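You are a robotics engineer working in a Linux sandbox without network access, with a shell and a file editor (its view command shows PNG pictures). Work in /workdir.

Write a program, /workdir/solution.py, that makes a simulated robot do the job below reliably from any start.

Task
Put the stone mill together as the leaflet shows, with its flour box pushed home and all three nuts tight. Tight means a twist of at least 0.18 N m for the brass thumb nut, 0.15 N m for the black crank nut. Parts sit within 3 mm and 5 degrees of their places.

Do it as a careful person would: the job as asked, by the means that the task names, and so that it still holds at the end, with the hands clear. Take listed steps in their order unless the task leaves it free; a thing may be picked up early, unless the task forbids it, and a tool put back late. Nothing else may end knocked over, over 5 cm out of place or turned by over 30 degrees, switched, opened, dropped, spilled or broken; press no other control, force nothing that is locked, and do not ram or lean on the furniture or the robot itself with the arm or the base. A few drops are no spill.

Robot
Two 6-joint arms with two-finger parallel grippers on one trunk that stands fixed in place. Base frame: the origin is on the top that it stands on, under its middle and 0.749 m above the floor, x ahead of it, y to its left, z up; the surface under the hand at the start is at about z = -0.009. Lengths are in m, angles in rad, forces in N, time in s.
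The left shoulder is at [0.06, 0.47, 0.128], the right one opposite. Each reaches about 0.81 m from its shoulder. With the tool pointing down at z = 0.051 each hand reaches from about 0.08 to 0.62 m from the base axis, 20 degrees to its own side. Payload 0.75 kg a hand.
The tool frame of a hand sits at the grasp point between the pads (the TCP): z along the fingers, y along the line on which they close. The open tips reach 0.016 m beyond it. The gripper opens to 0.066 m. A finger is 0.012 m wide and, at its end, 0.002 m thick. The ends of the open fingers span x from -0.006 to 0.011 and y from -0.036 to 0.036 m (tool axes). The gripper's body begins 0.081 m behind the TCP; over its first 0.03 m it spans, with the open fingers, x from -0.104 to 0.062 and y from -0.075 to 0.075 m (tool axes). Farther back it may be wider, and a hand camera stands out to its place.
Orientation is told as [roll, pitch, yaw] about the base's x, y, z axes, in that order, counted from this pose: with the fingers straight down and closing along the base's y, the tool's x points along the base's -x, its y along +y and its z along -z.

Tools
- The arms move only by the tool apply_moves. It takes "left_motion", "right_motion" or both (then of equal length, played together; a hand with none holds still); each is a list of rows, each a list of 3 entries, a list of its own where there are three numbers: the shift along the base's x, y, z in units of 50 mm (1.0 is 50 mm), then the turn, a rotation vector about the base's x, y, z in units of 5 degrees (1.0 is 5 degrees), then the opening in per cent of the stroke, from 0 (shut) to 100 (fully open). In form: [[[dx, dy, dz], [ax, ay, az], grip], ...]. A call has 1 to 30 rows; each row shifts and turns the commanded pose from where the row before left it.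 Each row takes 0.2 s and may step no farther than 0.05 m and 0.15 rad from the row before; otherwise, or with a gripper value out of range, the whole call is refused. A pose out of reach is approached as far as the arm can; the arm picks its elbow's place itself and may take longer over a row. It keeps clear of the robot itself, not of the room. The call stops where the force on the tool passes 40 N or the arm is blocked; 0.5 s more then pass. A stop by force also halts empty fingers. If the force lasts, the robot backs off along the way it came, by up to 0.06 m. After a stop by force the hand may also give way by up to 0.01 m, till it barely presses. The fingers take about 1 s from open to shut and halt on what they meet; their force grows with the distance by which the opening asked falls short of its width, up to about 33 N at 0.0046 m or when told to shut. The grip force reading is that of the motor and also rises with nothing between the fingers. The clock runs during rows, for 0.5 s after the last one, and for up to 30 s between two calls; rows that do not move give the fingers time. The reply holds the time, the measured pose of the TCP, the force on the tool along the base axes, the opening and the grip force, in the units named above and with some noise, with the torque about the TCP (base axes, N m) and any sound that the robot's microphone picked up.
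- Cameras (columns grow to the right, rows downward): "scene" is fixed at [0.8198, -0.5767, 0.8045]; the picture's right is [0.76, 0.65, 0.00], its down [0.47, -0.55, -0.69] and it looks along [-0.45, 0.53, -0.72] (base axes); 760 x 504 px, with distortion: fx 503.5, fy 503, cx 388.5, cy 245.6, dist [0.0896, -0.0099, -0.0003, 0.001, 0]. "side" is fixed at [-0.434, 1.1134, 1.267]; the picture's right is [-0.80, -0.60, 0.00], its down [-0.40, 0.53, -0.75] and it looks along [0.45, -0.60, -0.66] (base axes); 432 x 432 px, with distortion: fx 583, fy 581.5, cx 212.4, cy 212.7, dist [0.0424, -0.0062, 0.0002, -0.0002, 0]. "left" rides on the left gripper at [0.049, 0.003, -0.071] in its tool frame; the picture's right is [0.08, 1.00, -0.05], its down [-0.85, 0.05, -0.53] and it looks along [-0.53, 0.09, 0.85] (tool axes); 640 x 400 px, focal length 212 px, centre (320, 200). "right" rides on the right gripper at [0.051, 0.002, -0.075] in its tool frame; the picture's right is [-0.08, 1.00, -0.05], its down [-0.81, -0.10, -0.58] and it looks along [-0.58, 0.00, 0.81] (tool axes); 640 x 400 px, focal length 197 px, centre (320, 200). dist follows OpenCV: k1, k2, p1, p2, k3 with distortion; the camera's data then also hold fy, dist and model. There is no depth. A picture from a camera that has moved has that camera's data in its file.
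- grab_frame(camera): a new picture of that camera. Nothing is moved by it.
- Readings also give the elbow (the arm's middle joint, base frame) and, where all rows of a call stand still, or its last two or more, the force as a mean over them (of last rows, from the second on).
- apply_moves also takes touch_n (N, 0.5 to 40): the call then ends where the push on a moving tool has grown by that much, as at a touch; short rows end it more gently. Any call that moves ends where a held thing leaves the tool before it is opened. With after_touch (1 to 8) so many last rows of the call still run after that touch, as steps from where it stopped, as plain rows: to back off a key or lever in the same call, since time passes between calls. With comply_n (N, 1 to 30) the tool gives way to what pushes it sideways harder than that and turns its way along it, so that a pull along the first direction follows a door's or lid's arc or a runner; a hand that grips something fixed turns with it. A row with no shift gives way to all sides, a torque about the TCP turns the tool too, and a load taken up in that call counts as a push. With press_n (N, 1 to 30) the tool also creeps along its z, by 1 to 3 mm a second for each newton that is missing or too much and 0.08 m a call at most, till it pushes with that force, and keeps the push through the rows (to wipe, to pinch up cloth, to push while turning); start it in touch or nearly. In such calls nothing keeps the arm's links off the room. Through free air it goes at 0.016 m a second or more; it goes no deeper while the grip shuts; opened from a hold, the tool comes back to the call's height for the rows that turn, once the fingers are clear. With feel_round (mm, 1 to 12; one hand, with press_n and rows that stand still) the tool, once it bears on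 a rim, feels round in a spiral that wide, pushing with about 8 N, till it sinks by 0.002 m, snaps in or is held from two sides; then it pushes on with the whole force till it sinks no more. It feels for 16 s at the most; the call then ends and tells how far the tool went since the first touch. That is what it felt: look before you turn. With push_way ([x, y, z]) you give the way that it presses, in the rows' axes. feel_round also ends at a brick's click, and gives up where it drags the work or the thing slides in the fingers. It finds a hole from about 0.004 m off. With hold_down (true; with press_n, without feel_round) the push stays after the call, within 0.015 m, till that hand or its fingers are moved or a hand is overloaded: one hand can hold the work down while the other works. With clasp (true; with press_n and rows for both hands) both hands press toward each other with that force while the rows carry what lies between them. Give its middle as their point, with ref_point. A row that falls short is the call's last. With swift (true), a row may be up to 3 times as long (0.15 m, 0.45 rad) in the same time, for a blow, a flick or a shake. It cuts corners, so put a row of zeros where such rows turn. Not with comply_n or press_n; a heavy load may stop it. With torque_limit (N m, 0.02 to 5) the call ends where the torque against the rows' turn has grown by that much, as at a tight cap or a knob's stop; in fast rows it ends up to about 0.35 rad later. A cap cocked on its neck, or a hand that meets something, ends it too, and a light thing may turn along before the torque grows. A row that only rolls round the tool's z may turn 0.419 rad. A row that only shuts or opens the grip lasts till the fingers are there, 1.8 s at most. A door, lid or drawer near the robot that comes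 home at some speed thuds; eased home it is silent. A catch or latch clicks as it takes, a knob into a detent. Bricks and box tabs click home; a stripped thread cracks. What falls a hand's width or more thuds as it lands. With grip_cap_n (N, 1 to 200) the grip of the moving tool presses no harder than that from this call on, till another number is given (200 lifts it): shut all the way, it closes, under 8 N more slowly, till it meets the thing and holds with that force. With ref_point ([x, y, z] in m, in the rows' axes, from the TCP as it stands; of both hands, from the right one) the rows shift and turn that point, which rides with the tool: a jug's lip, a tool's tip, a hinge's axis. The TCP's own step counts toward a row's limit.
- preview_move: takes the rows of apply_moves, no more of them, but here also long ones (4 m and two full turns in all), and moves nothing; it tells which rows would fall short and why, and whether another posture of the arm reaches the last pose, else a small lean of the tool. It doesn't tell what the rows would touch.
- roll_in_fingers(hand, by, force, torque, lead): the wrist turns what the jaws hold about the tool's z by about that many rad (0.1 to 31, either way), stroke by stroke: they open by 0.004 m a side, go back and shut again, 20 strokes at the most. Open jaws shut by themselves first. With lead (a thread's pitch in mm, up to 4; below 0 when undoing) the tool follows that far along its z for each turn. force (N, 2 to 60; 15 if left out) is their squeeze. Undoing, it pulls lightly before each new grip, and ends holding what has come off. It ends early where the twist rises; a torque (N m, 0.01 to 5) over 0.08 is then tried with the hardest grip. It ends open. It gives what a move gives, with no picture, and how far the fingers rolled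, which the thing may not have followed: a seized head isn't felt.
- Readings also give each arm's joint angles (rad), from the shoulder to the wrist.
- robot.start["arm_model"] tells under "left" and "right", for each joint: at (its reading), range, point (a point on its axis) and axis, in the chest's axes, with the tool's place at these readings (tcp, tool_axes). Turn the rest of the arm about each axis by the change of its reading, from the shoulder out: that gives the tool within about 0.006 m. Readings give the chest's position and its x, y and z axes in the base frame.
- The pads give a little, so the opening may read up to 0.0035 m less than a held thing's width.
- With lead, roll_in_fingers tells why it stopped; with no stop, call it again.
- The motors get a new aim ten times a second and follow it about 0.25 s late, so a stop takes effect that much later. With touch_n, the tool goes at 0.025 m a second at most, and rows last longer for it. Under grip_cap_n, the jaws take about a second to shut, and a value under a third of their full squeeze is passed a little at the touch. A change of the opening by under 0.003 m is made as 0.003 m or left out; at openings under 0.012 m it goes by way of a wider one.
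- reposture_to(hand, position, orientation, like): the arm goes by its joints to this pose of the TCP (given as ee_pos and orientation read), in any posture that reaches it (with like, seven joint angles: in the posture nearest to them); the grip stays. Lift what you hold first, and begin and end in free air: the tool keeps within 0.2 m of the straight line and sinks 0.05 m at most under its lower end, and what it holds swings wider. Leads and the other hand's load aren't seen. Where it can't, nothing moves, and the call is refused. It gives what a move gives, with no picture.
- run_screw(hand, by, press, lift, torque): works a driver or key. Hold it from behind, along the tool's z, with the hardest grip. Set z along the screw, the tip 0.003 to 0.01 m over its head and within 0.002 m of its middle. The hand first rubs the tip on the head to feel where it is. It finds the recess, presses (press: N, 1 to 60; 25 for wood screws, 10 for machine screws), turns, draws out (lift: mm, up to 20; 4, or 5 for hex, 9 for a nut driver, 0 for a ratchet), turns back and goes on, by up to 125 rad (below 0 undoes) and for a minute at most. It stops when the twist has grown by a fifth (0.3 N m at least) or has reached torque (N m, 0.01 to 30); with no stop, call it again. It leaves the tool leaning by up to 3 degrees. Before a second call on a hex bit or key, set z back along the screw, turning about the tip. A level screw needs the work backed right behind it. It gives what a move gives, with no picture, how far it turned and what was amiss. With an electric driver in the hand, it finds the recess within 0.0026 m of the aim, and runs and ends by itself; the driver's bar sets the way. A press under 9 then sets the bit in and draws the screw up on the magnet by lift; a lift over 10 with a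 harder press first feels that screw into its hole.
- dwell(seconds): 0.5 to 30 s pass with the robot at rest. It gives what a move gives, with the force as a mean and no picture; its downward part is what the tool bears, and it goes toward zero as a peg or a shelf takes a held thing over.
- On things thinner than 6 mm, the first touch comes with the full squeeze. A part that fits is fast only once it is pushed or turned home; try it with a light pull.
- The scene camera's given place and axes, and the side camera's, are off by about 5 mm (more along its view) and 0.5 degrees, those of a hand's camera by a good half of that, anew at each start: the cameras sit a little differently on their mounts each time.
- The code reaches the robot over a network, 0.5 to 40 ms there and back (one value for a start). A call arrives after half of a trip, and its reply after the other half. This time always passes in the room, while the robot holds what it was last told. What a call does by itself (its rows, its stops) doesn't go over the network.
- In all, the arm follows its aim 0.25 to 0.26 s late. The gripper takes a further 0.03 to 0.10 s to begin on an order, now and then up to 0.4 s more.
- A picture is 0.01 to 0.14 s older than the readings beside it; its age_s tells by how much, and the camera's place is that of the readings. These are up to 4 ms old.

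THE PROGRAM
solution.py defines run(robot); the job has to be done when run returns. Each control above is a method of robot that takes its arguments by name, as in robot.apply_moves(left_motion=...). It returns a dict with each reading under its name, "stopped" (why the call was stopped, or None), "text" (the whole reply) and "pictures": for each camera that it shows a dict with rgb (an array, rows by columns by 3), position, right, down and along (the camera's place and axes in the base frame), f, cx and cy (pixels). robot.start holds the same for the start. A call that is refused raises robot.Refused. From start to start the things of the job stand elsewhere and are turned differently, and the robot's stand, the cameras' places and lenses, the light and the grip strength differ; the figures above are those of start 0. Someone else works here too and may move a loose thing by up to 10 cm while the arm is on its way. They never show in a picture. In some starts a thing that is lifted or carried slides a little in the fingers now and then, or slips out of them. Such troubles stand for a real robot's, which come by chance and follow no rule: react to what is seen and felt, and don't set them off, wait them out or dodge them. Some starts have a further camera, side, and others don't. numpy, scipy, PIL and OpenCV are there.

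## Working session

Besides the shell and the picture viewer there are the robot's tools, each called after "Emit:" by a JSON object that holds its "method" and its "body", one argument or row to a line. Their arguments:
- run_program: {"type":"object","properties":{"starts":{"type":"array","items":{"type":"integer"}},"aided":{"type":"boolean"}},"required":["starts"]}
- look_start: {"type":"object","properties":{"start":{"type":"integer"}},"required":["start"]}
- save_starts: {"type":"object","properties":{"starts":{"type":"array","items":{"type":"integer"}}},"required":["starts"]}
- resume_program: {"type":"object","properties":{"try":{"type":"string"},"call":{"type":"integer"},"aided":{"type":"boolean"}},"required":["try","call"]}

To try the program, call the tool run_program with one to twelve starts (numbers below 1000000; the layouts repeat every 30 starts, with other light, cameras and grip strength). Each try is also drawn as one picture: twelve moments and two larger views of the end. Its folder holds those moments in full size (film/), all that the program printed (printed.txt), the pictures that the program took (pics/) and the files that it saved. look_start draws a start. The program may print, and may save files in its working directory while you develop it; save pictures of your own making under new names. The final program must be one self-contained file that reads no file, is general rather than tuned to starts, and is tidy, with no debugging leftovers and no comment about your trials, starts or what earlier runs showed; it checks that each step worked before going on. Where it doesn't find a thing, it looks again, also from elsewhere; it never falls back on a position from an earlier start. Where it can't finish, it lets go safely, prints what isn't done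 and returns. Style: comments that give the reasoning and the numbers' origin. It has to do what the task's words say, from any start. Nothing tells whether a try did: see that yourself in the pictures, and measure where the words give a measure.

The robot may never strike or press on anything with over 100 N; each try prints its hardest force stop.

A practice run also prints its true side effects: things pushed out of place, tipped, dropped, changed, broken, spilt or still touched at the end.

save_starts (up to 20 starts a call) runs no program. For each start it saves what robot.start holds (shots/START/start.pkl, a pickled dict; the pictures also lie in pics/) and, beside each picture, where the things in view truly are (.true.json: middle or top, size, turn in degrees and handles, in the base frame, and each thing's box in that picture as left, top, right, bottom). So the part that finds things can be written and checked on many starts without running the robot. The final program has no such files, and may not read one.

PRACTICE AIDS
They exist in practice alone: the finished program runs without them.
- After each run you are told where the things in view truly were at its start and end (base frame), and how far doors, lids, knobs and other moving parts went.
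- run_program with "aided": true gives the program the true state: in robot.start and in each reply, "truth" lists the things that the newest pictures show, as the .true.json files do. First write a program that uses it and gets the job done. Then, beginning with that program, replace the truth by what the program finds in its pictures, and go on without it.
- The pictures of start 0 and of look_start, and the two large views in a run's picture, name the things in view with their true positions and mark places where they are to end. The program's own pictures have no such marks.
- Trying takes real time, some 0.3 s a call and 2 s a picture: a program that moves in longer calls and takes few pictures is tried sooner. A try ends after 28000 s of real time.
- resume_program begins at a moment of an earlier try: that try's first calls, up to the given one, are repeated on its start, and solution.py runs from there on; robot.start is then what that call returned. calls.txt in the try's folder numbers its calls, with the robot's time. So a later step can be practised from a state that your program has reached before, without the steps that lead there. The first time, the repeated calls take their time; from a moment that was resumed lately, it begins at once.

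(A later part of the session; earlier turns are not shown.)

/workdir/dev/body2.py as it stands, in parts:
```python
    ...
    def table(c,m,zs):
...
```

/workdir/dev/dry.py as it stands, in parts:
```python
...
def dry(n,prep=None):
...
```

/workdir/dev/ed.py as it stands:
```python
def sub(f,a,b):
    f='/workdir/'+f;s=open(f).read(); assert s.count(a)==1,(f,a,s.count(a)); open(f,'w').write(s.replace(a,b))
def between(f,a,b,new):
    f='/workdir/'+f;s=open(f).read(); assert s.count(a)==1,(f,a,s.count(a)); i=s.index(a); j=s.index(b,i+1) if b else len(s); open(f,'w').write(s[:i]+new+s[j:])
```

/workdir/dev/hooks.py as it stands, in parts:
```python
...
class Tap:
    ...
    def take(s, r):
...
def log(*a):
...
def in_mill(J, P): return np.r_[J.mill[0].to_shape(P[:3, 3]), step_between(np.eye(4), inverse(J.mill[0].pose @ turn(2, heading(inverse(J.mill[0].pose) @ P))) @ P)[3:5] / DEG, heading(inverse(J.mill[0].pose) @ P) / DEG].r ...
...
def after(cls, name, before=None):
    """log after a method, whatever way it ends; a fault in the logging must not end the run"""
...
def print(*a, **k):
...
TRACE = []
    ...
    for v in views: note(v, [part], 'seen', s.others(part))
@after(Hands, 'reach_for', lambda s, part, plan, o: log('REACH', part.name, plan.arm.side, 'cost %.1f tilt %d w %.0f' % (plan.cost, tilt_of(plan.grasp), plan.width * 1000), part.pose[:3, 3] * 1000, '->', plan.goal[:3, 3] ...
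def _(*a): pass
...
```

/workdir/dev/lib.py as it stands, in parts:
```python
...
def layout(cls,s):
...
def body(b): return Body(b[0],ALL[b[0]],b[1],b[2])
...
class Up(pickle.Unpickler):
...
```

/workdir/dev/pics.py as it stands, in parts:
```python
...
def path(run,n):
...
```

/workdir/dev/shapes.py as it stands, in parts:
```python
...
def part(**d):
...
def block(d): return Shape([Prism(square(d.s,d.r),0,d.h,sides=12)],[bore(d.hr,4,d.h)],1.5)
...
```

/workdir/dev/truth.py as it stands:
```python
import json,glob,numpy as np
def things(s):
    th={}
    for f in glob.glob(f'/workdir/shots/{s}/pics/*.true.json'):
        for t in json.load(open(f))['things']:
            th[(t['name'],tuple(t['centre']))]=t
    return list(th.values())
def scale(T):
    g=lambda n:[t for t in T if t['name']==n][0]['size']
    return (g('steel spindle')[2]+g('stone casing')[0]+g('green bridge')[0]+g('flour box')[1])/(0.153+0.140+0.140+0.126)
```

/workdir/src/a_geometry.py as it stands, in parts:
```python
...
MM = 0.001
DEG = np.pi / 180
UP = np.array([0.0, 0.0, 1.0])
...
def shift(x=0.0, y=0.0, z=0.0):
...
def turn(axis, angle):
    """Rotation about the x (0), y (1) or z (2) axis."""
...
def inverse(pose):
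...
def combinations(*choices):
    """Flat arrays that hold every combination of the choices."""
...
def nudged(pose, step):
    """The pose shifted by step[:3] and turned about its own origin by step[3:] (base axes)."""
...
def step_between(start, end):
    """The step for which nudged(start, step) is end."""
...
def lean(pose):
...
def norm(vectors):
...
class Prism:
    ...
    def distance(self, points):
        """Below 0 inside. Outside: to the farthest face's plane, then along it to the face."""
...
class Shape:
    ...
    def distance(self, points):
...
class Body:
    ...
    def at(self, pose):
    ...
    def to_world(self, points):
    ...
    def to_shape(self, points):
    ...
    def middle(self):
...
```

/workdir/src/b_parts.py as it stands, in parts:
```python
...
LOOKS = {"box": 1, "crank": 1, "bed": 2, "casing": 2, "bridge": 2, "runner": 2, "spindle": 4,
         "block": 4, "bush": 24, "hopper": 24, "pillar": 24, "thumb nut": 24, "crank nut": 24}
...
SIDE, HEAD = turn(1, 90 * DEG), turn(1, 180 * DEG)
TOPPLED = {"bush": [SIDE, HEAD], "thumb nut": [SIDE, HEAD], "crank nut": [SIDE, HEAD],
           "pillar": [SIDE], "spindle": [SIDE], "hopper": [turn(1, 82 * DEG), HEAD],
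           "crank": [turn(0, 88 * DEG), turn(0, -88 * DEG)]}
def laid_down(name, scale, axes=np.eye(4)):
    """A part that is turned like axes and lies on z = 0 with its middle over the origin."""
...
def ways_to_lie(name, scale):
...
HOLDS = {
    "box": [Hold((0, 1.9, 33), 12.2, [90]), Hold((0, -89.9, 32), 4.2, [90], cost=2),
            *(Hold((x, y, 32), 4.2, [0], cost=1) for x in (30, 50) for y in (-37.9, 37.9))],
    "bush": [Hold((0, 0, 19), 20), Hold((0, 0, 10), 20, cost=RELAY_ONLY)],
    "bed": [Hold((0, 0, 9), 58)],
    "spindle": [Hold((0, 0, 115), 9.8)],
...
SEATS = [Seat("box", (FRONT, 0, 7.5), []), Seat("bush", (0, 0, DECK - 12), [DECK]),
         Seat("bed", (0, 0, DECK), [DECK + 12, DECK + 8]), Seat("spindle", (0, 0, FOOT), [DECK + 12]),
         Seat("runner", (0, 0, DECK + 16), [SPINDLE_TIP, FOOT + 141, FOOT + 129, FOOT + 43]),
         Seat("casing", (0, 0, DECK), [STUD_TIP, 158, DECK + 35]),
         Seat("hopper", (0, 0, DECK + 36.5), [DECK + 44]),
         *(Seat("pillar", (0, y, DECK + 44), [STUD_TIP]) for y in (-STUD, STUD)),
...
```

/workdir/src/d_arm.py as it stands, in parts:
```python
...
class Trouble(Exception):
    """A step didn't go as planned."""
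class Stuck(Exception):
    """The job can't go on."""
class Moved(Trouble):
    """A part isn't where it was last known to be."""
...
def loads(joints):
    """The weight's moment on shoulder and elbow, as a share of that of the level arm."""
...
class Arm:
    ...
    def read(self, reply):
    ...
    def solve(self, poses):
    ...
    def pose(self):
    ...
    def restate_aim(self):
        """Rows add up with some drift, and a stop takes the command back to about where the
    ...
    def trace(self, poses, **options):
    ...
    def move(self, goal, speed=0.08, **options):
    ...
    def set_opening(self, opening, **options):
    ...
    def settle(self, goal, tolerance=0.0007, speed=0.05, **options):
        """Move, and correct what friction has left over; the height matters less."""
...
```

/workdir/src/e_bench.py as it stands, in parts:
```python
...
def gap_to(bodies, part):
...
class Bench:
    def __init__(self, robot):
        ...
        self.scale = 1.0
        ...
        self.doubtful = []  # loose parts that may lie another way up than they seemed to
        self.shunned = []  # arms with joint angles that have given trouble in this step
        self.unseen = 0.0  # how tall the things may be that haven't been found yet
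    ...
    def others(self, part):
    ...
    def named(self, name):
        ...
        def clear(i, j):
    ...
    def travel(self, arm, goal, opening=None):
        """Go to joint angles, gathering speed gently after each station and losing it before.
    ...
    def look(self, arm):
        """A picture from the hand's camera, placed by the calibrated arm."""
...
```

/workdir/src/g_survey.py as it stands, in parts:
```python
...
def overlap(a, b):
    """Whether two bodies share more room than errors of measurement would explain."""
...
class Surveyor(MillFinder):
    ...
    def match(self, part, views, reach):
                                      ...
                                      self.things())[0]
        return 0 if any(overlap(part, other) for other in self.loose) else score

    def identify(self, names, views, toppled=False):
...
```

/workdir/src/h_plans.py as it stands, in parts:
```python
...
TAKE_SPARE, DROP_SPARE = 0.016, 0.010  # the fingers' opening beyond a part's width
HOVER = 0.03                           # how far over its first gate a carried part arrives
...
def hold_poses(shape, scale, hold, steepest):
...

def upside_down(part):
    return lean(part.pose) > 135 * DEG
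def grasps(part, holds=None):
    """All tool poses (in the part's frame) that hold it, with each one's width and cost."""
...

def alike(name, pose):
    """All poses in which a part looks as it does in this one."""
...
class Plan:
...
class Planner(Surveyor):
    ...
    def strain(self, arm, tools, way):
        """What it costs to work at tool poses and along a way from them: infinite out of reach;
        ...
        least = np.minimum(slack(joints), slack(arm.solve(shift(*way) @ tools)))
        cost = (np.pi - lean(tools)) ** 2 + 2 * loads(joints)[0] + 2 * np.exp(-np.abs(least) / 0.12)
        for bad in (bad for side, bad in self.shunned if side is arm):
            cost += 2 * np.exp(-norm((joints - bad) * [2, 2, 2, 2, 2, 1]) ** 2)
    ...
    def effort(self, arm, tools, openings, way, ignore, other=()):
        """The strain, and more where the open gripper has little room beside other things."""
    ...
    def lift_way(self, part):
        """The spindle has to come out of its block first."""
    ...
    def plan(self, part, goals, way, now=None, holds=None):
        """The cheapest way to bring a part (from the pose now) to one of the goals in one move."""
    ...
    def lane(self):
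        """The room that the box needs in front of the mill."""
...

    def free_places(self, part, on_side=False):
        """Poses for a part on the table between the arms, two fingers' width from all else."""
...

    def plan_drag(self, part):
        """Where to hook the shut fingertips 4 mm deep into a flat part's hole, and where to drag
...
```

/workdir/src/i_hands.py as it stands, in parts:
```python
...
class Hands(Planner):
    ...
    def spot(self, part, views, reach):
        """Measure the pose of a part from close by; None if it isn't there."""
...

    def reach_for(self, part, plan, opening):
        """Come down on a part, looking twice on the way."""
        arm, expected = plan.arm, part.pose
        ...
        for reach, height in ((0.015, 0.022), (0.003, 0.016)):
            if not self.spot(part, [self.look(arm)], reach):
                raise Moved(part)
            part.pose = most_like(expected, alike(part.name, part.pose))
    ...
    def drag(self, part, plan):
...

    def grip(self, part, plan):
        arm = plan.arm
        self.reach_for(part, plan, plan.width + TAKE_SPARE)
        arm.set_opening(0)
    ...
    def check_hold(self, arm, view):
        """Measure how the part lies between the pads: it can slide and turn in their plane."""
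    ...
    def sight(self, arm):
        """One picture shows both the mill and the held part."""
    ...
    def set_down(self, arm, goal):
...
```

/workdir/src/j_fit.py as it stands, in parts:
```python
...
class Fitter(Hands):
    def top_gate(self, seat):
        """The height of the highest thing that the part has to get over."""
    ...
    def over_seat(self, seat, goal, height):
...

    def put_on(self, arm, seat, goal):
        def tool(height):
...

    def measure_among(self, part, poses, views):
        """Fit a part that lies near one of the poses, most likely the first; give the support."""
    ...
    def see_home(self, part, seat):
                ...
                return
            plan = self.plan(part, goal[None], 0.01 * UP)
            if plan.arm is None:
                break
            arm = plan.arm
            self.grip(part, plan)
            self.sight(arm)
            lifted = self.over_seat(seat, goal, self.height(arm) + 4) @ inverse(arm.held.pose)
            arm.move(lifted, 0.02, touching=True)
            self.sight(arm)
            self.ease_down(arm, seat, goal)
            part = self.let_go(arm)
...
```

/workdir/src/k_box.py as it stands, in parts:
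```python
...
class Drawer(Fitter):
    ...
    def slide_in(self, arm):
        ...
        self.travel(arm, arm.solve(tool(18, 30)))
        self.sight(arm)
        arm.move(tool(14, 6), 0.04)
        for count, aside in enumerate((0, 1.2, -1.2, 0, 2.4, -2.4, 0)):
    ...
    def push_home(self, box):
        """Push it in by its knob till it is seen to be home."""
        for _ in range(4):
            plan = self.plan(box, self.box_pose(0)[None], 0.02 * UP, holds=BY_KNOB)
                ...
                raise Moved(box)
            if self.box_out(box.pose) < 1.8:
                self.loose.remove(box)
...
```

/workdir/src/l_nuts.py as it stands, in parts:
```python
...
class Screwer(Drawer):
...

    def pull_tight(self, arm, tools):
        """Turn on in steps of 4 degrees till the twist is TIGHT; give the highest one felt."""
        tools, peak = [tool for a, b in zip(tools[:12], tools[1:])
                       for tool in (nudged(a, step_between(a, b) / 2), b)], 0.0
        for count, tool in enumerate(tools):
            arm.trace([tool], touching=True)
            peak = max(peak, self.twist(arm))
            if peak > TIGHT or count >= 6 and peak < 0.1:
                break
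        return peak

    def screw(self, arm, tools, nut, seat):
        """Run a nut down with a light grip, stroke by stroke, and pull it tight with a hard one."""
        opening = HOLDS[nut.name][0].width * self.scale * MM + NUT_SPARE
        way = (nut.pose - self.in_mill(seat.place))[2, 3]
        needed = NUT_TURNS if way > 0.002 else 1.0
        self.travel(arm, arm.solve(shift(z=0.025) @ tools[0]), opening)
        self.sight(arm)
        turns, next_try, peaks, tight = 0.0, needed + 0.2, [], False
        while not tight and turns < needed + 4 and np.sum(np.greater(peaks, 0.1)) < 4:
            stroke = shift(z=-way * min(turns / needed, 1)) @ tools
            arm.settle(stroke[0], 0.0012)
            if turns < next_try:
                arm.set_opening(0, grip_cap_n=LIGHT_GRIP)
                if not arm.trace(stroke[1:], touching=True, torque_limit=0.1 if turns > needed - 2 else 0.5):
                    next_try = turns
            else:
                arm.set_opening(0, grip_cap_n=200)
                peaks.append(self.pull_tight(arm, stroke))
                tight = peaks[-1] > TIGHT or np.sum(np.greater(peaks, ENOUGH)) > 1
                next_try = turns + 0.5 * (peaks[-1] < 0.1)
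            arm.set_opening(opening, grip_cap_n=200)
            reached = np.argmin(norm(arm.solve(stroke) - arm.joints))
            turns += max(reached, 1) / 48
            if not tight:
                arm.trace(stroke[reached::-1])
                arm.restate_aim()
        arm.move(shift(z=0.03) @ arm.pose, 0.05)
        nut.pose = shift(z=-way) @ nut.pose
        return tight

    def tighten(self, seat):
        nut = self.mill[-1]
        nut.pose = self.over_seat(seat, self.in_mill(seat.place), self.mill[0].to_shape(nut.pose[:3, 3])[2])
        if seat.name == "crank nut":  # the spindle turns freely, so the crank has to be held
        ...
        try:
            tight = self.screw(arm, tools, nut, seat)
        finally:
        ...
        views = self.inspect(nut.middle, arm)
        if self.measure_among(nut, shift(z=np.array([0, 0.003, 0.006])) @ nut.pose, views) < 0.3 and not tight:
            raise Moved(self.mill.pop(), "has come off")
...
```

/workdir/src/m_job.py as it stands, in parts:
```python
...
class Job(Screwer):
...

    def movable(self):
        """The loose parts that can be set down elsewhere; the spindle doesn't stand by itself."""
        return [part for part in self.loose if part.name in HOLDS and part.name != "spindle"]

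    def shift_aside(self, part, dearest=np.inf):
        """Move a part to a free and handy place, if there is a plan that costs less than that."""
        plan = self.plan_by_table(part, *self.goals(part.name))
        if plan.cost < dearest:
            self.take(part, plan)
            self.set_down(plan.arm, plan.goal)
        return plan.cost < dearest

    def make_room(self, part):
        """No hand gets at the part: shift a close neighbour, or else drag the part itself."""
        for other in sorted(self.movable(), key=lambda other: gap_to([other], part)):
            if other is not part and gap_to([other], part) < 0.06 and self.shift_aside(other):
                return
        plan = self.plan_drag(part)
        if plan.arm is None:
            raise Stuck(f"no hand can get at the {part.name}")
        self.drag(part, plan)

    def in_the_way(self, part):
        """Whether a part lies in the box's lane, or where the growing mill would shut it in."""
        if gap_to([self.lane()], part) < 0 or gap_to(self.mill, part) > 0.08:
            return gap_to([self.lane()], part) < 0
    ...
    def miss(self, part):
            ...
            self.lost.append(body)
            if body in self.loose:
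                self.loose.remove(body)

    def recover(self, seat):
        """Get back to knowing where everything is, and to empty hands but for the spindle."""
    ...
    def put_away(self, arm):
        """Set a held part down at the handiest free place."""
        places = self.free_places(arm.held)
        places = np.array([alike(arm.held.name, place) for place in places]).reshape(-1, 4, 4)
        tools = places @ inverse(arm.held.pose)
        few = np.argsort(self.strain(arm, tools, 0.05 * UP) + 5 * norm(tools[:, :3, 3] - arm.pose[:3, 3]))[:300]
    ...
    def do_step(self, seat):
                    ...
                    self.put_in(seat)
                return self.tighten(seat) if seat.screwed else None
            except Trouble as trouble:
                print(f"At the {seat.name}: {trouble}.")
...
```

```bash
cd /workdir && for f in runs/029*/out.log; do grep -h "SCREW \|PULL" $f | sed 's/\] \[(.*/]/; s/^\[[0-9]* [0-9]*s\]//; s/  */ /g; s/0\././g' | awk '/SCREW/{sub(/\[.*/,""); print; next} NF>8 || /\.[1-9]/' | cut -c1-170; done
```

```text
 SCREW thumb nut right arc 292.5 tilt 0 
 PULL [.09 .31]
 SCREW thumb nut right arc 127.5 tilt 20 
 PULL [ .11 .13 .16 .12 .14 -.04 -.01 -.04 -.02 .03 -. -.01 -.01 .02 -.02 -. -.01 .01 -.1 -.06 -.1 -.08 -.07 -.02]
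 PULL [ .05 -.04 .03 -.03 -.01 .01 -.08]
 PULL [-.06 -.06 -.05 .03 -.05 -.11 .03]
 PULL [ .26 .25 .19 .14 .16 .08 -. .17 .3 ]
 SCREW crank nut left arc 9.0 tilt 50 
 PULL [ .02 .03 -.02 -. .05 -.02 -.04]
 PULL [.13 .09 . .1 .17 .27 .16 .17 .22 .24 .22 .19 .22 .26 .13 .24 .19 .2 .22 .42]
 SCREW thumb nut right arc 285.0 tilt 0 
 PULL [.07 .14 .22 .24 .31]
 SCREW thumb nut right arc 285.0 tilt 0 
 PULL [.19 .14 .16 .25 .31]
 SCREW crank nut left arc 9.0 tilt 50 
 PULL [ .05 -.02 .09 .12 .12 .24 .31]
 SCREW thumb nut right arc 292.5 tilt 0 
 PULL [.11 .15 .16 .19 .21 .14 .07 .05 .18 .26 .29 .34]
 SCREW thumb nut left arc 135.0 tilt 30 
 PULL [.16 .12 .05 .03 .22 .17 .23 .27 .35]
 SCREW crank nut left arc 112.5 tilt 50 
 PULL [ .09 -.02 . .02 .07 .14 .07 .16 .2 .06 .08 .23 .29 .22 .28 .15 .23 .26 .25 .28 .35]
 SCREW thumb nut left arc 135.0 tilt 20 
 PULL [.18 .2 .14 .09 .16 .26 .31]
 SCREW thumb nut left arc 292.5 tilt 0 
 PULL [.12 .12 .14 .19 .23 .29 .27 .24 .13 .12 .1 .21 .29 .38]
 SCREW crank nut left arc 30.0 tilt 0 
 PULL [.13 .16 .14 .17 .13 .25 .25 .24 .19 .27 .24 .22 .28 .27 .27 .26 .28 .29 .31]
 SCREW thumb nut right arc 30.0 tilt 0 
 PULL [.19 .26 .29 .26 .2 .13 .1 .07 .17 .22 .3 .27 .25 .19 .1 .11 .12 .27 .36]
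 SCREW thumb nut left arc 30.0 tilt 0 
 PULL [.25 .26 .23 .2 .19 .11 .03 .16 .24 .34]
 SCREW crank nut left arc 112.5 tilt 30 
 PULL [.09 .21 .2 .17 .21 .2 .19 .16 .08 .07 .17 .29 .3 .3 ]
 SCREW thumb nut right arc 105.0 tilt 40 
 PULL [ .11 .04 .12 .12 .19 .22 .19 .12 .08 .02 -.04 .04 .12 .15 .13 .23 .16 .18 .13 -.04 -.03 .01 -.07 .04]
 PULL [.31]
 SCREW thumb nut left arc 292.5 tilt 0 
 PULL [.19 .18 .26 .29 .35]
 SCREW crank nut left arc 142.5 tilt 30 
 PULL [.11 .12 .18 .21 .23 .22 .16 .14 .09 .16 .26 .19 .23 .28 .31]
 SCREW thumb nut left arc 30.0 tilt 0 
 PULL [.09 .05 .16 .23 .22 .31]
 SCREW thumb nut left arc 285.0 tilt 0 
 PULL [ .04 -. .07 .04 .01 .04 .06]
 PULL [.07 .09 .18 .28 .28 .32]
 SCREW crank nut left arc 292.5 tilt 0 
 PULL [ .05 .03 -. -.01 .02 .01 .02]
 PULL [.2 .24 .22 .22 .26 .25 .26 .28 .27 .27 .29 .33]
 SCREW thumb nut left arc 285.0 tilt 0 
 PULL [.19 .27 .35]
 SCREW thumb nut left arc 292.5 tilt 0 
 PULL [.22 .09 .11 .21 .25 .35]
 SCREW crank nut left arc 277.5 tilt 0 
 PULL [.12 .15 .09 .16 .18 .17 .13 .18 .16 .23 .23 .21 .17 .23 .22 .25 .22 .27 .27 .27 .26 .28 .31]
 SCREW thumb nut right arc 135.0 tilt 30 
 PULL [.24 .23 .29 .31]
```

```bash
cd /workdir && cat > dev/t1.py <<'EOF'
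import glob,re
for f in sorted(glob.glob('/workdir/runs/0*/out.log')):
    L=[l.rstrip() for l in open(f) if 'settle' not in l and 'anchor' not in l]
    for i,l in enumerate(L):
        if 'left the tool' in l or ('PRINT' in l and 'slipped' in l and 'left the tool' not in L[i-1]):
            nxt=[x for x in L[i:i+8] if 'IDENT' in x or 'SEEN' in x][:1]
            print(f.split('/')[-2],'|',L[i-1][:34],'|',re.sub('STOP apply_moves stopped|: the held.*','',l)[:50],'|',L[i+1][12:60][-38:],'|',nxt and nxt[0][10:60])
EOF
python dev/t1.py; grep -h " hold sup" runs/029*/out.log runs/023*/out.log | sed 's/.*n [0-9]* \[//; s/\].*//' | awk '{d=sqrt($1*$1+$2*$2+$3*$3); a=sqrt($4*$4+$5*$5+$6*$6); n++; if (d>3||a>5) print}END{print n}' | head -70 | paste - - 
```

```text
018_start15 | [98 283s]   spot bush sup 0.61 n 1 | [103 289s]     in row 4 (right hand) | 0.30 n 44 [-1.8  0.3 -0.1 -0.2 -1.9 -0 | []
023_start122 | [360 688s] PRINT At the box: the b | [361 693s]     in row 6 (left hand) | e box: the box slipped out of the fing |  IDENT 7 1/1 box:8
023_start122 | [1038 1891s]   hold sup 0.80 n 135 | [1039 1893s]     in row 5 (right hand) | mb nut None 33 None [([1.6, 58.2, 174. | s]  SEEN thumb nut 2 0.16 [ -0.3  55.4 166.9   1.2
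023_start122 | [1040 1895s]  EASE thumb nut None  | [1040 1895s] PRINT At the thumb nut: the thumb nut | mb nut 2 0.16 [ -0.3  55.4 166.9   1.2 | s]  SEEN thumb nut 2 0.16 [ -0.3  55.4 166.9   1.2
023_start123 | [152 376s]   spot runner sup 0.65  | [157 384s]     in row 4 (right hand) | e box: the runner slipped out of the f |  IDENT 5 1/1 runner:1
023_start123 | [853 1502s]   spot thumb nut sup 0 | [858 1508s]     in row 4 (right hand) | he thumb nut: the thumb nut slipped ou | ] IDENT 5 1/1 thumb nut:1
023_start123 | [1056 1898s] PRINT At the thumb nu | [1057 1900s]     in row 5 (left hand) | the thumb nut: the thumb nut slipped o | s]  SEEN thumb nut 2 0.68 [ -0.5  56.3 171.4   0.2
023_start128 | [471 904s]   hold sup 0.10 n 511 [ | [472 908s]     in row 1 (left hand) | e box: the box slipped out of the fing |  IDENT 5 1/1 box:7
023_start128 | [801 1416s]   hold sup 0.61 n 226  | [802 1417s]     in row 1 (left hand) | he bush: the bush slipped out of the f | ] IDENT 5 1/1 bush:43^180
023_start132 | [753 1262s]   hold sup 0.83 n 291  | [754 1264s]     in row 1 (right hand) | he bridge: the bridge slipped out of t | ] IDENT 5 1/1 bridge:19
023_start137 | [720 1370s] PRINT At the thumb nut | [721 1373s]     in row 4 (left hand) | he thumb nut: the thumb nut slipped ou | ]  SEEN thumb nut 2 0.59 [ -1.  -56.1 169.7  -1.5 
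023_start140 | [324 595s] PRINT At the box: the r | [325 598s]     in row 6 (right hand) | e box: the box slipped out of the fing |  IDENT 6 1/1 box:9
023_start144 | [306 591s] PRINT At the box: the b | [307 596s]     in row 7 (left hand) | e box: the box slipped out of the fing |  IDENT 5 0/1
029_start180 | [347 720s]   spot bush sup 0.60 n  | [352 726s]     in row 4 (left hand) | e bush: the bush slipped out of the fi |  IDENT 5 1/1 bush:1^90
029_start182 | [196 456s]   spot box sup 0.71 n 8 | [201 462s]     in row 4 (left hand) | e box: the box slipped out of the fing |  IDENT 5 1/1 box:4
029_start182 | [228 502s]   spot box sup 0.70 n 8 | [233 508s]     in row 4 (left hand) | e box: the box slipped out of the fing |  IDENT 5 1/1 box:3
029_start203 | [316 645s]   spot bush sup 0.59 n  | [321 651s]     in row 4 (left hand) | e bush: the bush slipped out of the fi |  IDENT 5 1/1 bush:1^90
 2.   0.  -4.3 -0.  -2.7  0.1	-1.8 -0.3  7.7  0.1 -7.2 -0.1
 1.7  0.3 -7.1 -0.  10.   0.2	-3.1 -0.2 -1.4  0.  -4.1  0.4
 1.6 -0.1 -2.6  0.2  0.5  0.1	 2.6  0.  -1.7 -0.2  2.8  0.1
 -1.5   0.1  -0.7  -0.2 -12.1   0. 	 5.4 -0.3  4.4  0.1 -0.5 -1.1
 2.4  0.8 -0.3 -0.3  5.1  0.1	 2.3  0.7 -2.8 -0.4  2.2  0.1
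 1.2 -0.1  3.6 -1.2  1.8  1.9	 4.5 -1.1  1.2  0.9  0.2 -0.2
-2.6  0.4  4.2 -1.  -1.2  0.2	-2.7  0.5 -1.7 -0.3 -1.5  0.2
-3.3 -1.  -3.1  0.1 -2.2  0.3	-10.1   0.1   4.1  -0.8  -4.6  -1.8
 4.5  0.4 -1.8 -0.3  2.6  0. 	-0.3  0.1  2.8 -0.5  5.3  0. 
 1.4  0.2 -3.6  0.2 -3.7  0.1	 1.7 -1.  -2.5  1.8  6.1 -1.7
 0.5  0.1 -3.1 -0.1  2.5 -0.2	 2.8 -0.3 -1.8 -0.5 -0.3  0. 
 2.2 -0.7  2.8  0.6 -0.4 -0.7	-3.5 -0.2  1.9  0.7 -0.1  0.5
-3.5 -1.2  2.3  2.4 -0.1  0.4	-2.5 -1.   1.7  2.  -0.2  0.1
-0.4 -0.4  3.8  0.9  2.2  0.1	-3.6 -1.   2.   2.2 -0.1  0.4
-3.9 -0.2  1.7  0.7 -5.8  0.3	-0.5  0.  11.   0.   0.4 -0.1
 3.4  0.   0.3  0.3 19.9  0.1	 1.2 -0.1 -0.4  0.6  8.2 -0.3
 1.6 -0.2 -2.1 -0.8 17.3  0.2	 1.9 -0.  -1.1  0.8  5.9 -0.4
 8.1  0.6 -2.2 -0.3  4.   0.1	 0.7 -0.   7.2  0.  -2.2 -0. 
 0.8 -0.1  5.3  0.1 -1.4 -0.1	-5.6 -1.5 11.6  0.6 -4.  -0.2
-8.3  1.9  5.2 -0.6 -3.6  0.6	-10.1   1.1   4.8  -0.3  -4.8   0.5
-9.1  1.2  4.5 -0.4 -3.3  0.4	 7.8 -0.1 -3.   0.   4.2  0.1
13.  -1.5 -7.4  0.6  5.5 -0.4	 2.4  0.1  5.8 -1.   0.  -0.9
-3.4  0.1 -5.1  0.5 -7.9 -0.1	-0.8  0.3 -3.5 -0.6  0.7  0. 
 0.   0.7 -8.2 -0.8  1.5  0.1	 2.   0.1 -2.5 -0.2  3.8  0.1
 0.2 -0.4 -4.7 -0.5 -0.8 -1. 	-1.5  0.2  3.6  0.1 -1.8  0.3
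-3.2  0.5  2.5  0.2 -1.9  0.5	1312
```

```bash
cd /workdir && cat dev/dry.py dev/par.sh 2>/dev/null; ls runs/029_start180/*.pkl; cat > dev/t1.py <<'EOF'
exec(open('/workdir/dev/lib.py').read())
r='runs/029_start180'
V,M=pickle.load(open(r+'/log.pkl','rb'))
J=Job.__new__(Job);J.__dict__.update(Up(open(r+'/state_314.pkl','rb')).load())
b=J.named('bush');seat=SEATS[1]
for t in (5,11.6):
    b.pose=J.in_mill((-.2,.3,60.4),-75.7*DEG)@turn(1,t*DEG)
    g=J.nearest_goal(b,seat);H,W,E=grasps(b)
    for a in J.arms: print(t,a.side,np.isfinite(J.effort(a,b.pose@H,W+TAKE_SPARE,J.lift_way(b),[b])).sum(),np.isfinite(J.effort(a,g@H,W+DROP_SPARE,.01*UP,[b])).sum())
    print(J.plan(b,g[None],.01*UP).cost)
EOF
python dev/t1.py;  python dev/mont.py runs/029_start180/ov/04[0-4]* -c 5 -s 0.6
```

```text
# whole flow on a kinematic stand-in with perfect vision
exec(open('/workdir/dev/lib.py').read());exec(open('/workdir/dev/mock.py').read().replace('from lib import *','').replace('__main__','x'))
import os,builtins
exec(compile(open('/workdir/dev/hooks.py').read(),'hooks','exec'));DRY=True
def fit_pose(views,bodies,*a,**k): return Fit(bodies[0].pose,.7,200)
def search(views,body,poses,*a,**k): return [(.7,p) for p in poses]
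Arm.leads=lambda s,j:np.zeros((2,6))
class M2(Mock):
    def apply_moves(s,**k):
        r=Mock.apply_moves(s,**k);s.t=s.rows*.2+s.calls*.7
        for a in s.J.arms:
            if a.side+'_motion' in k and a.grip==0: s.r[a.side+'_grip_width']=r[a.side+'_grip_width']=max(s.w-.0013,0)
        return dict(r,t=s.t)
class Dry(Job):
    def route(s,arm,E,w,c):
        t=time.time();r=Job.route(s,arm,E,w,c)
        if r is None or time.time()-t>2: s.o.append('!%s%.0fs'%('none'*(r is None),time.time()-t))
        return r
    def reach_for(s,part,plan,o): s.robot.r.w=plan.width;s.o.append('%s%s%.1f/%d'%('['*bool(norm(plan.goal[:2,3]-s.mill[0].pose[:2,3])>.1),part.name[:3]+'N'*('nut' in part.name)+plan.arm.side[0].upper(),plan.cost,tilt_of(plan.grasp))) if plan.cost>4.5 or norm(plan.goal[:2,3]-s.mill[0].pose[:2,3])>.1 else 0;Job.reach_for(s,part,plan,o)
    def turned_to_holes(s,stone,*a): return stone
    def check_hold(s,*a): pass
    def look_for(s,part,seat): s.loose.append(part)
    def look(s,arm): return View(s.robot.start['pictures'][arm.side])
    def twist(s,arm): return .4
    def screw(s,arm,T,*a): s.o.append('<%s a%d t%d>'%(arm.side[0],7.5*len(T)-7,180-lean(T[0])/DEG+.5));return Job.screw(s,arm,T,*a)
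def dry(n,prep=None):
    os.makedirs(f'/tmp/dry/{n}',exist_ok=True);os.chdir(f'/tmp/dry/{n}');R=M2(n);t=time.time()
    def main(tap):
        L=layout(Job,n);J=R.J=Dry(tap);J.o=[]
        for k in('scale','loose','table','mill'):setattr(J,k,getattr(L,k))
        for a in J.arms:J.park(a)
        prep and prep(J)
        J.work()
    globals()['_print']=lambda *a,**k: builtins.print(*a,**k) if k else R.J.o.append('\n     '+' '.join(a)) if 'together' not in a[0] else 0
    dev_run(R,main);builtins.print(n,'%.0fs sim %.0f'%(time.time()-t,R.t),*R.J.o,flush=True)
if __name__=='__main__':
    for n in map(int,sys.argv[1:]): dry(n)
#!/bin/bash
# par.sh script args... : split args over two processes
s=$1; shift; L=("$@"); h=$(( (${#L[@]}+1)/2 )); export OMP_NUM_THREADS=1 OPENBLAS_NUM_THREADS=1
python $s ${L[@]:0:$h} > /tmp/par_a.txt 2>&1 & python $s ${L[@]:$h} > /tmp/par_b.txt 2>&1; wait; cat /tmp/par_a.txt /tmp/par_b.txt
runs/029_start180/log.pkl
runs/029_start180/state_159.pkl
runs/029_start180/state_314.pkl
5 left 39 10
5 right 16 1
3.618468744147377
11.6 left 13 10
11.6 right 1 1
inf
```

View /workdir/view/a.png

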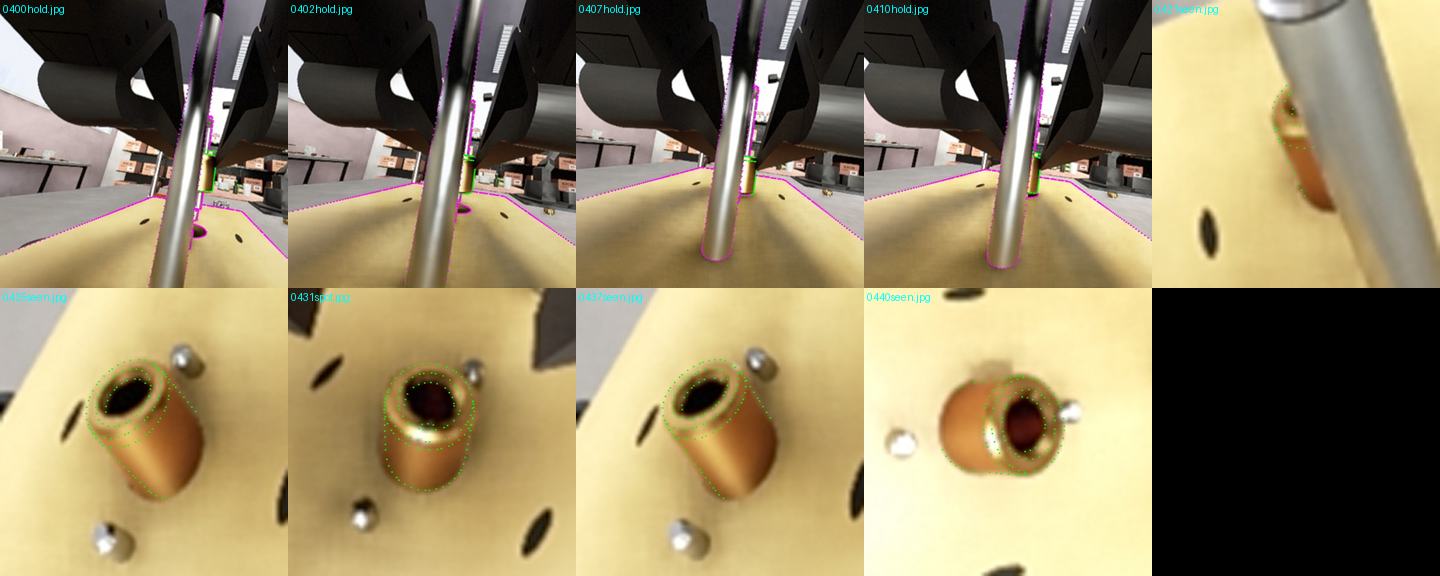

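```bash
cd /workdir && cp -r src /tmp/src_b && cat > /tmp/e.py <<'EOF'
import sys; sys.path.insert(0,'/workdir/dev')
from ed import *
f='src/h_plans.py'
between(f,'def upside_down(part):','def alike(','''def toppled(part):
    return lean(part.pose) > 45 * DEG


def grasps(part, holds=None):
    """All tool poses (in the part's frame) that hold it, with each one's width and cost. A part
    that lies flat may leave the fingertips less depth above the table."""
    steepest, backs = (160, (0, 3)) if toppled(part) else (70, (0,))
    found = [(pose @ shift(z=-back * MM), hold.width * part.scale * MM, hold.cost + back / 3)
             for hold, back in itertools.product(holds or HOLDS[part.name], backs)
             for pose in hold_poses(part.shape, part.scale, hold, steepest)]
    return map(np.array, zip(*found))


''')
sub(f,'''        cost = (np.pi - lean(tools)) ** 2 + 2 * loads(joints)[0] + 2 * np.exp(-np.abs(least) / 0.12)
''','''        slant = np.pi - lean(tools)
        cost = slant ** 2 + slant ** 8 + 2 * loads(joints)[0] + 2 * np.exp(-np.abs(least) / 0.12)
''')
between(f,'    def free_places(self','    def plan_drag(','''    def free_places(self, part, model, shy_of=()):
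        """Poses on the table between the arms for a part that lies like the model: two fingers'
        width from all else, and a hand's width more from the things that it is shy of."""
        x, y, z = combinations(np.arange(0.12, 0.55, 0.035), np.arange(-0.42, 0.43, 0.035),
                               [self.table + 0.005])
        room = np.min([body.distance(np.c_[x, y, z]) - 0.02 * (body is self.mill[0])
                       - 0.09 * (body in shy_of) for body in [*self.others(part), self.lane()]], 0)
        free = room > norm(model.to_world(model.shape.corners)[:, :2]).max() + 0.025
        looks = 1 if toppled(model) else LOOKS[part.name]
        yaws = np.radians(range(0, 360 // looks, 15 if looks > 1 else 20))
        places = shift(x[free], y[free], self.table)[:, None] @ turn(2, yaws) @ model.pose
        return places.reshape(-1, 4, 4)

    def plan_by_table(self, part, goals, way, shy_of=()):
        """A move to a free place from which the goals are reached; its cost is that of both.
        A toppled part is stood up there, or laid on its side in a handier direction."""
        holds, widths, extra = grasps(part)
        lift, best = self.lift_way(part), Plan()
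        takes = [self.effort(arm, part.pose @ holds, widths + TAKE_SPARE, lift, [part]) / 2
                 for arm in self.arms]
        puts = [extra + self.effort(arm, goals[:, None] @ holds, widths + DROP_SPARE, way,
                                    [part]).min(0) for arm in self.arms]

        def roughly(places, other_ends):
            """The cost of a move that has one end at each of the places."""
            return np.min([(known[few] + self.strain(arm, places[:, None] @ holds[few], lift) / 2)
                           for arm, known in zip(self.arms, other_ends)
                           for few in [np.argsort(known - (places[0] @ holds)[:, 2, 2].clip(None, 0) * -3)[:60]]], (0, 2))

        for model in ways_to_lie(part.name, part.scale)[:1 + toppled(part)]:
            places = self.free_places(part, model, shy_of)
            rough = roughly(places, takes) + roughly(places, puts) if len(places) else np.r_[np.inf]
            for _ in range(12):
                if rough.min() >= best.cost - 1:
                    break
                place = places[rough.argmin()]
                rough[norm(places[:, :3, 3] - place[:3, 3]) < 0.05] = np.inf
                first = self.plan(part, alike(part.name, place), lift)
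                first.cost = first.cost / 2 + self.plan(part, goals, way, place).cost
                best = min(best, first, key=lambda plan: plan.cost)
        return best

''')
EOF
sed -n 1,200p dev/mock.py
```

```text
# kinematic stand-in for the robot, for smoke tests of motion code
from lib import *
class Mock:
    class Refused(Exception): pass
    def __init__(s,n):
        s.start=Fake(n).start;s.r=dict(s.start);s.P={h:rpose(s.start,h) for h in('left','right')};s.calls=0;s.rows=0
        s.sh={h:np.add(s.start['chest position'],s.start['arm_model'][h]['point'][1]) for h in s.P}
    def reply(s):
        for h,P in s.P.items():
            m=1 if h=='right' else -1;q=unchain(shift(*-s.sh[h])@P)*[m,1,1,m,1,m]
            s.r.update({h+'_ee_pos':list(P[:3,3]),h+'_orientation':list(Rotation.from_matrix(P[:3,:3]*[-1,1,-1]).as_euler('xyz')),h+'_joint angles':list(np.insert(q,2,0))})
        s.calls+=1;return dict(s.r,stopped=None,text='')
    def apply_moves(s,**k):
        for h in s.P:
            for d,a,g in k.get(h+'_motion',[]): s.P[h]=nudged(s.P[h],np.r_[np.multiply(d,.05),np.multiply(a,5*DEG)]);s.r[h+'_grip_width']=g*.00066;s.rows+=1
        return s.reply()
    def reposture_to(s,**k): return s.reply()
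    def grab_frame(s,camera): return s.reply()
if __name__=='__main__':
    R=Mock(2);J=Hands(R)
    for a in J.arms: J.park(a);print(a.joints,R.calls,R.rows);a.settle(shift(z=-.05)@a.pose);a.set_opening(.02)
```

```bash
cd /workdir && python - <<'EOF'
s=open('/tmp/e.py').read()
i=s.index('        def roughly(places, other_ends):'); j=s.index('            for _ in range(12):')
s=s[:i]+'''        def roughly(places, other_ends):
            """For each place, the cost of a move that has one end there."""
            costs = []
            for arm, known in zip(self.arms, other_ends):
                few = np.argsort(known + leaning(places[0] @ holds) / 2)[:40]
                costs.append(known[few] + self.strain(arm, places[:, None] @ holds[few], lift) / 2)
            return np.min(costs, (0, 2))

        for model in ways_to_lie(part.name, part.scale)[:1 + toppled(part)]:
            model.pose = max(alike(part.name, model.pose), key=lambda pose: pose[2] @ part.pose[2])
            places = self.free_places(part, model, shy_of)
            if not len(places):
                continue
            rough = roughly(places, takes) + roughly(places, puts)
'''+s[j:]
s=s.replace("""'''        slant = np.pi - lean(tools)
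        cost = slant ** 2 + slant ** 8 + 2""","""'''        cost = leaning(tools) + 2""")
s+='''
sub(f,"class Plan:",\'\'\'def leaning(tools):
    """The cost of a tool's lean; beyond 60 degrees its camera sees little from above."""
    return (np.pi - lean(tools)) ** 2 + (np.pi - lean(tools)) ** 8


class Plan:\'\'\')
'''
open('/tmp/e.py','w').write(s)
EOF
python /tmp/e.py && cat > /tmp/e.py <<'EOF'
import sys; sys.path.insert(0,'/workdir/dev')
from ed import *
f='src/m_job.py'
between(f,'    def movable(self):','    def in_the_way(','''    def movable(self):
        """The loose parts that can be set down elsewhere; the spindle doesn't stand by itself."""
        return [part for part in self.loose
                if part.name in HOLDS and (part.name != "spindle" or toppled(part))]

    def shift_aside(self, part, dearest=np.inf, shy_of=()):
        """Move a part to a free and handy place, if there is a plan that costs less than that."""
        plan = self.plan_by_table(part, *self.goals(part.name), shy_of)
        if plan.cost < dearest:
            self.take(part, plan)
            self.set_down(plan.arm, plan.goal)
        return plan.cost < dearest

    def make_room(self, part):
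        """No hand gets at the part: shift a close neighbour, or else drag the part itself."""
        for other in sorted(self.movable(), key=lambda other: gap_to([other], part)):
            if (other is not part and gap_to([other], part) < 0.07
                    and self.shift_aside(other, shy_of=[part])):
                return
        plan = self.plan_drag(part)
        if plan.arm is None:
            raise Stuck(f"no hand can get at the {part.name}")
        self.drag(part, plan)

''')
between(f,'        places = self.free_places(arm.held)','        places = np.array([alike(','''        model = ways_to_lie(arm.held.name, self.scale)[0]
        places = self.free_places(arm.held, model)
''')
sub(f,'''                return self.tighten(seat) if seat.screwed else None
''','''                return self.tighten_in_turn(seat) if seat.screwed else None
''')
sub(f,'''            if body in self.loose:
                self.loose.remove(body)
''','''            if body in self.loose:
                self.loose.remove(body)
                self.mirages.append(body.middle)
''')
sub('src/e_bench.py','''        self.shunned = []  #''','''        self.mirages = []  # places where a part was expected and wasn't found
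        self.shunned = []  #''')
sub('src/g_survey.py','''        return 0 if any(overlap(part, other) for other in self.loose) else score
''','''        score -= 0.04 * sum(norm(place - part.middle) < 0.02 for place in self.mirages)
        return 0 if any(overlap(part, other) for other in self.loose) else score
''')
sub('src/b_parts.py','"spindle": [SIDE], ','"spindle": [SIDE, turn(1, 78 * DEG), turn(1, 102 * DEG)],\n           ')
f='src/k_box.py'
sub(f,'''        """Push it in by its knob till it is seen to be home."""
        for _ in range(4):''','''        """Push it in by its knob till it is seen to be home. The pictures err by up to 2.5 mm,
        so what is left after a second firm push from another side is taken for that."""
        for allowed in (1.8, 3, 3, 3.5, 3.5):''')
sub(f,'self.box_out(box.pose) < 1.8','self.box_out(box.pose) < allowed')
f='src/j_fit.py'
between(f,'    def put_on(self','    def measure_among(','''    def lifts_off(self, arm):
        """Whether the held nut follows a light pull; it doesn't once the thread has taken it."""
        low, start = self.height(arm), arm.pose
        arm.move(shift(z=0.006) @ start, 0.02, touching=True)
        if self.height(arm) > low + 3.5:
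            return True
        arm.move(start, 0.02, touching=True)
        return False

    def put_on(self, arm, seat, goal):
        def tool(height):
            return self.over_seat(seat, goal, height) @ inverse(arm.held.pose)

        self.travel(arm, arm.solve(shift(z=HOVER) @ tool(self.top_gate(seat))))
        self.sight(arm)
        arm.move(tool(seat.gates[0] + 12), 0.05)
        for last in (False, False, True):  # a nut can come to stand on the thread's flat tip
            self.sight(arm)
            arm.settle(tool(seat.gates[0] + 4), 0.001 if seat.screwed else 0.004, 0.03)
            if not self.ease_down(arm, seat, goal) and self.height(arm) > seat.gates[0] - 6:
                self.shunned.append((arm, arm.joints))
                arm.move(tool(self.top_gate(seat) + 20), 0.04)
                raise Trouble(f"the {seat.name} doesn't go on")
            if last or not (seat.screwed and self.lifts_off(arm)):
                return

''')
between(f,'''            plan = self.plan(part, goal[None], 0.01 * UP)''','''            self.sight(arm)
            lifted''','''            plan = self.plan(part, goal[None], 0.01 * UP)
            if plan.arm is None:  # too cocked to be taken along its axis; the pads will right it
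                part.pose = shift(*part.middle - part.at(goal).middle) @ goal
                plan = self.plan(part, goal[None], 0.01 * UP)
            if plan.arm is None:
                raise Moved(part, "is stuck above its seat")
            arm = plan.arm
            self.grip(part, plan, measured=True)
            self.shunned.append((arm, arm.joints))
''')
f='src/i_hands.py'
sub(f,'''    def reach_for(self, part, plan, opening):
        """Come down on a part, looking twice on the way."""''','''    def reach_for(self, part, plan, opening, measured=False):
        """Come down on a part, looking twice on the way: at the part, or at the mill if the
        part has just been measured there."""''')
sub(f,'''            if not self.spot(part, [self.look(arm)], reach):
''','''            if measured:
                self.sight(arm)
            elif not self.spot(part, [self.look(arm)], reach):
''')
sub(f,'''    def grip(self, part, plan):
        arm = plan.arm
        self.reach_for(part, plan, plan.width + TAKE_SPARE)''','''    def grip(self, part, plan, measured=False):
        arm = plan.arm
        self.reach_for(part, plan, plan.width + TAKE_SPARE, measured)''')
f='src/l_nuts.py'
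between(f,'    def pull_tight(self','    def tighten(self','''    def pull_tight(self, arm, tools):
        """Turn on in steps of 4 degrees till the twist is TIGHT; give the highest one felt.
        A leaning tool reads it less steadily, so there two readings in a row have to agree."""
        tools = [tool for a, b in zip(tools[:12], tools[1:])
                 for tool in (nudged(a, step_between(a, b) / 2), b)]
        twists, peak, span = [0.0], 0.0, 1 + (lean(tools[0]) < 155 * DEG)
        for tool in tools:
            arm.trace([tool], touching=True)
            twists.append(self.twist(arm))
            peak = max(peak, np.mean(twists[-span:]))
            if peak > TIGHT or len(twists) > 7 and peak < 0.1:
                break
        return peak

    def screw(self, arm, tools, nut, seat):
        """Run a nut down with a light grip, stroke by stroke, and pull it tight with a hard one.
        Gives the turns that it took; None if it didn't come tight."""
        opening = HOLDS[nut.name][0].width * self.scale * MM + NUT_SPARE
        way = max((nut.pose - self.in_mill(seat.place))[2, 3], 0)
        needed, next_try = (NUT_TURNS, NUT_TURNS + 0.2) if way > 0.0035 else (2.0, 0.0)
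        self.travel(arm, arm.solve(shift(z=0.025) @ tools[0]), opening)
        self.sight(arm)
        turns, peaks, tight = 0.0, [], False
        while not tight and turns < needed + 4 and np.sum(np.greater(peaks, 0.1)) < 5:
            stroke = shift(z=-way * min(turns / needed, 1)) @ tools
            arm.settle(stroke[0], 0.0012)
            if turns < next_try:
                arm.set_opening(0, grip_cap_n=LIGHT_GRIP)
                limit = 0.1 if turns > needed - 2 else 0.5
                if not arm.trace(stroke[1:], touching=True, torque_limit=limit):
                    next_try = turns
            else:
                arm.set_opening(0, grip_cap_n=200)
                peaks.append(self.pull_tight(arm, stroke))
                tight = peaks[-1] > TIGHT or len(peaks) > 1 and min(peaks[-2:]) > ENOUGH
                next_try = turns + 0.5 * (peaks[-1] < 0.1)
            arm.set_opening(opening, grip_cap_n=200)
            reached = np.argmin(norm(arm.solve(stroke) - arm.joints))
            turns += max(reached, 1) / 48
            if not tight:
                arm.trace(stroke[reached::-1])
                arm.restate_aim()
        arm.move(shift(z=0.03) @ arm.pose, 0.05)
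        nut.pose = shift(z=-way) @ nut.pose
        return turns if tight else None

''')
sub(f,'''        nut = self.mill[-1]
''','''        """Make a nut tight and see that it is down; give the turns that it took."""
        nut = self.mill[SEATS.index(seat) + 1]
''')
sub(f,'''            tight = self.screw(arm''','''            turns = self.screw(arm''')
between(f,'''        if self.measure_among(nut, shift(z=np.array''',None,'''        support = self.measure_among(nut, shift(z=np.array([0, 0.003, 0.006])) @ nut.pose, views)
        if support < 0.3 and not turns and nut is self.mill[-1]:
            raise Moved(self.mill.pop(), "has come off")
        if not turns or self.mill[0].to_shape(nut.pose[:3, 3])[2] > seat.place[2] + 2.5:
            raise Trouble(f"the {seat.name} isn't tight")
        if cage:
            self.point_crank(cage)
        return turns

    def tighten_in_turn(self, seat):
        """Either thumb nut may press the bridge down and so loosen the other one. They are
        tightened in turn till one is found to be tight still."""
        self.tighten(seat)
        before = SEATS[SEATS.index(seat) - 1]
        for other in (before, seat, before) * (before.name == seat.name):
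            if self.tighten(other) < 0.6:
                return
''')
sub('dev/hooks.py',"lambda s, part, plan, o: log('REACH'","lambda s, part, plan, *o: log('REACH'")
sub('dev/dry.py',"def reach_for(s,part,plan,o):","def reach_for(s,part,plan,*o):")
sub('dev/dry.py',"Job.reach_for(s,part,plan,o)","Job.reach_for(s,part,plan,*o)")
sub('dev/dry.py',"    def check_hold(s,*a): pass","    def check_hold(s,*a): pass\n    def lifts_off(s,a): return False")
open('/workdir/dev/hooks.py','a').write('''@after(Fitter, 'lifts_off', lambda s, arm: TRACE.append(s))
def _(s, r, _, arm): TRACE.clear(); log(' LIFTS', r)
''')
EOF
python /tmp/e.py && time dev/par.sh dev/dry.py $(seq 0 29) | cut -c1-260
```

```text
Still running in the background as job /tmp/bash_jobs.1000/02c6f5e378fe (pid 13610).
```

```bash
cd /workdir && cat > dev/dry2.py <<'EOF'
# planning only: can each toppled part be brought to its seat?
exec(open('/workdir/dev/lib.py').read())
class P(Job):
    def take(s,part,plan):
        s.o.append('%s%s%.1f(%d>%d)%s'%(part.name[:2]*(part is not s.p),plan.arm.side[0].upper(),plan.cost,180-lean(part.pose@plan.grasp)/DEG,180-lean(plan.goal@plan.grasp)/DEG,'_' if lean(plan.goal)>1 else ''));s.h=part
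    def set_down(s,arm,goal): s.h.pose=goal
    def drag(s,part,plan): s.o.append('drag');part.pose=plan.goal
    def inspect(s,*a): pass
    def measure_spindle(s,*a): pass
for n in map(int,sys.argv[1:]):
    rng=np.random.default_rng(n);out=[];t=time.time()
    for k,seat in enumerate(SEATS):
        if seat.name not in TOPPLED or SEATS[k-1].name!=seat.name and seat.name in('pillar','thumb nut'): continue
        J=layout(P,n%30);J.o=[]
        for s_ in SEATS[:k]:
            b=next(b for b in J.loose if b.name==s_.name);J.loose.remove(b);J.mill.append(b.at(J.in_mill(s_.place,s_.yaw)))
        J.todo=SEATS[k:];p=J.p=next(b for b in J.loose if b.name==seat.name);c=p.middle
        for i in range(200):
            A=TOPPLED[p.name][rng.integers(len(TOPPLED[p.name])) if p.name!='spindle' else 0]
            p.pose=shift(*(c[:2]+rng.normal(0,.05 if p.name=='spindle' else .025,2)),J.table)@turn(2,rng.uniform(0,7))@laid_down(p.name,J.scale,A).pose
            if gap_to(J.others(p),p)>.001:break
        at=p.middle[:2].round(2)
        try: J.fetch(p.name);r=''
        except Stuck: r=' FAIL%s'%at
        out.append('%s%d:%s%s'%(p.name[:3]+'N'*('nut' in p.name),lean(A)/DEG+.5,','.join(J.o),r))
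    print(n,'%.0fs'%(time.time()-t),' | '.join(out),flush=True)
EOF
python - <<'EOF'
import sys; sys.path.insert(0,'/workdir/dev')
from ed import *
sub('src/m_job.py','''        """Set a held part down at the handiest free place."""
        model = ways_to_lie(arm.held.name, self.scale)[0]
        places = self.free_places(arm.held, model)
''','''        """Set a held part down at the handiest free place, the spindle in its block."""
        places = ([self.spindle_in_block().pose] if arm.held.name == "spindle"
                  else self.free_places(arm.held, laid_down(arm.held.name, self.scale)))
''')
EOF
```

```text
(no output)
```

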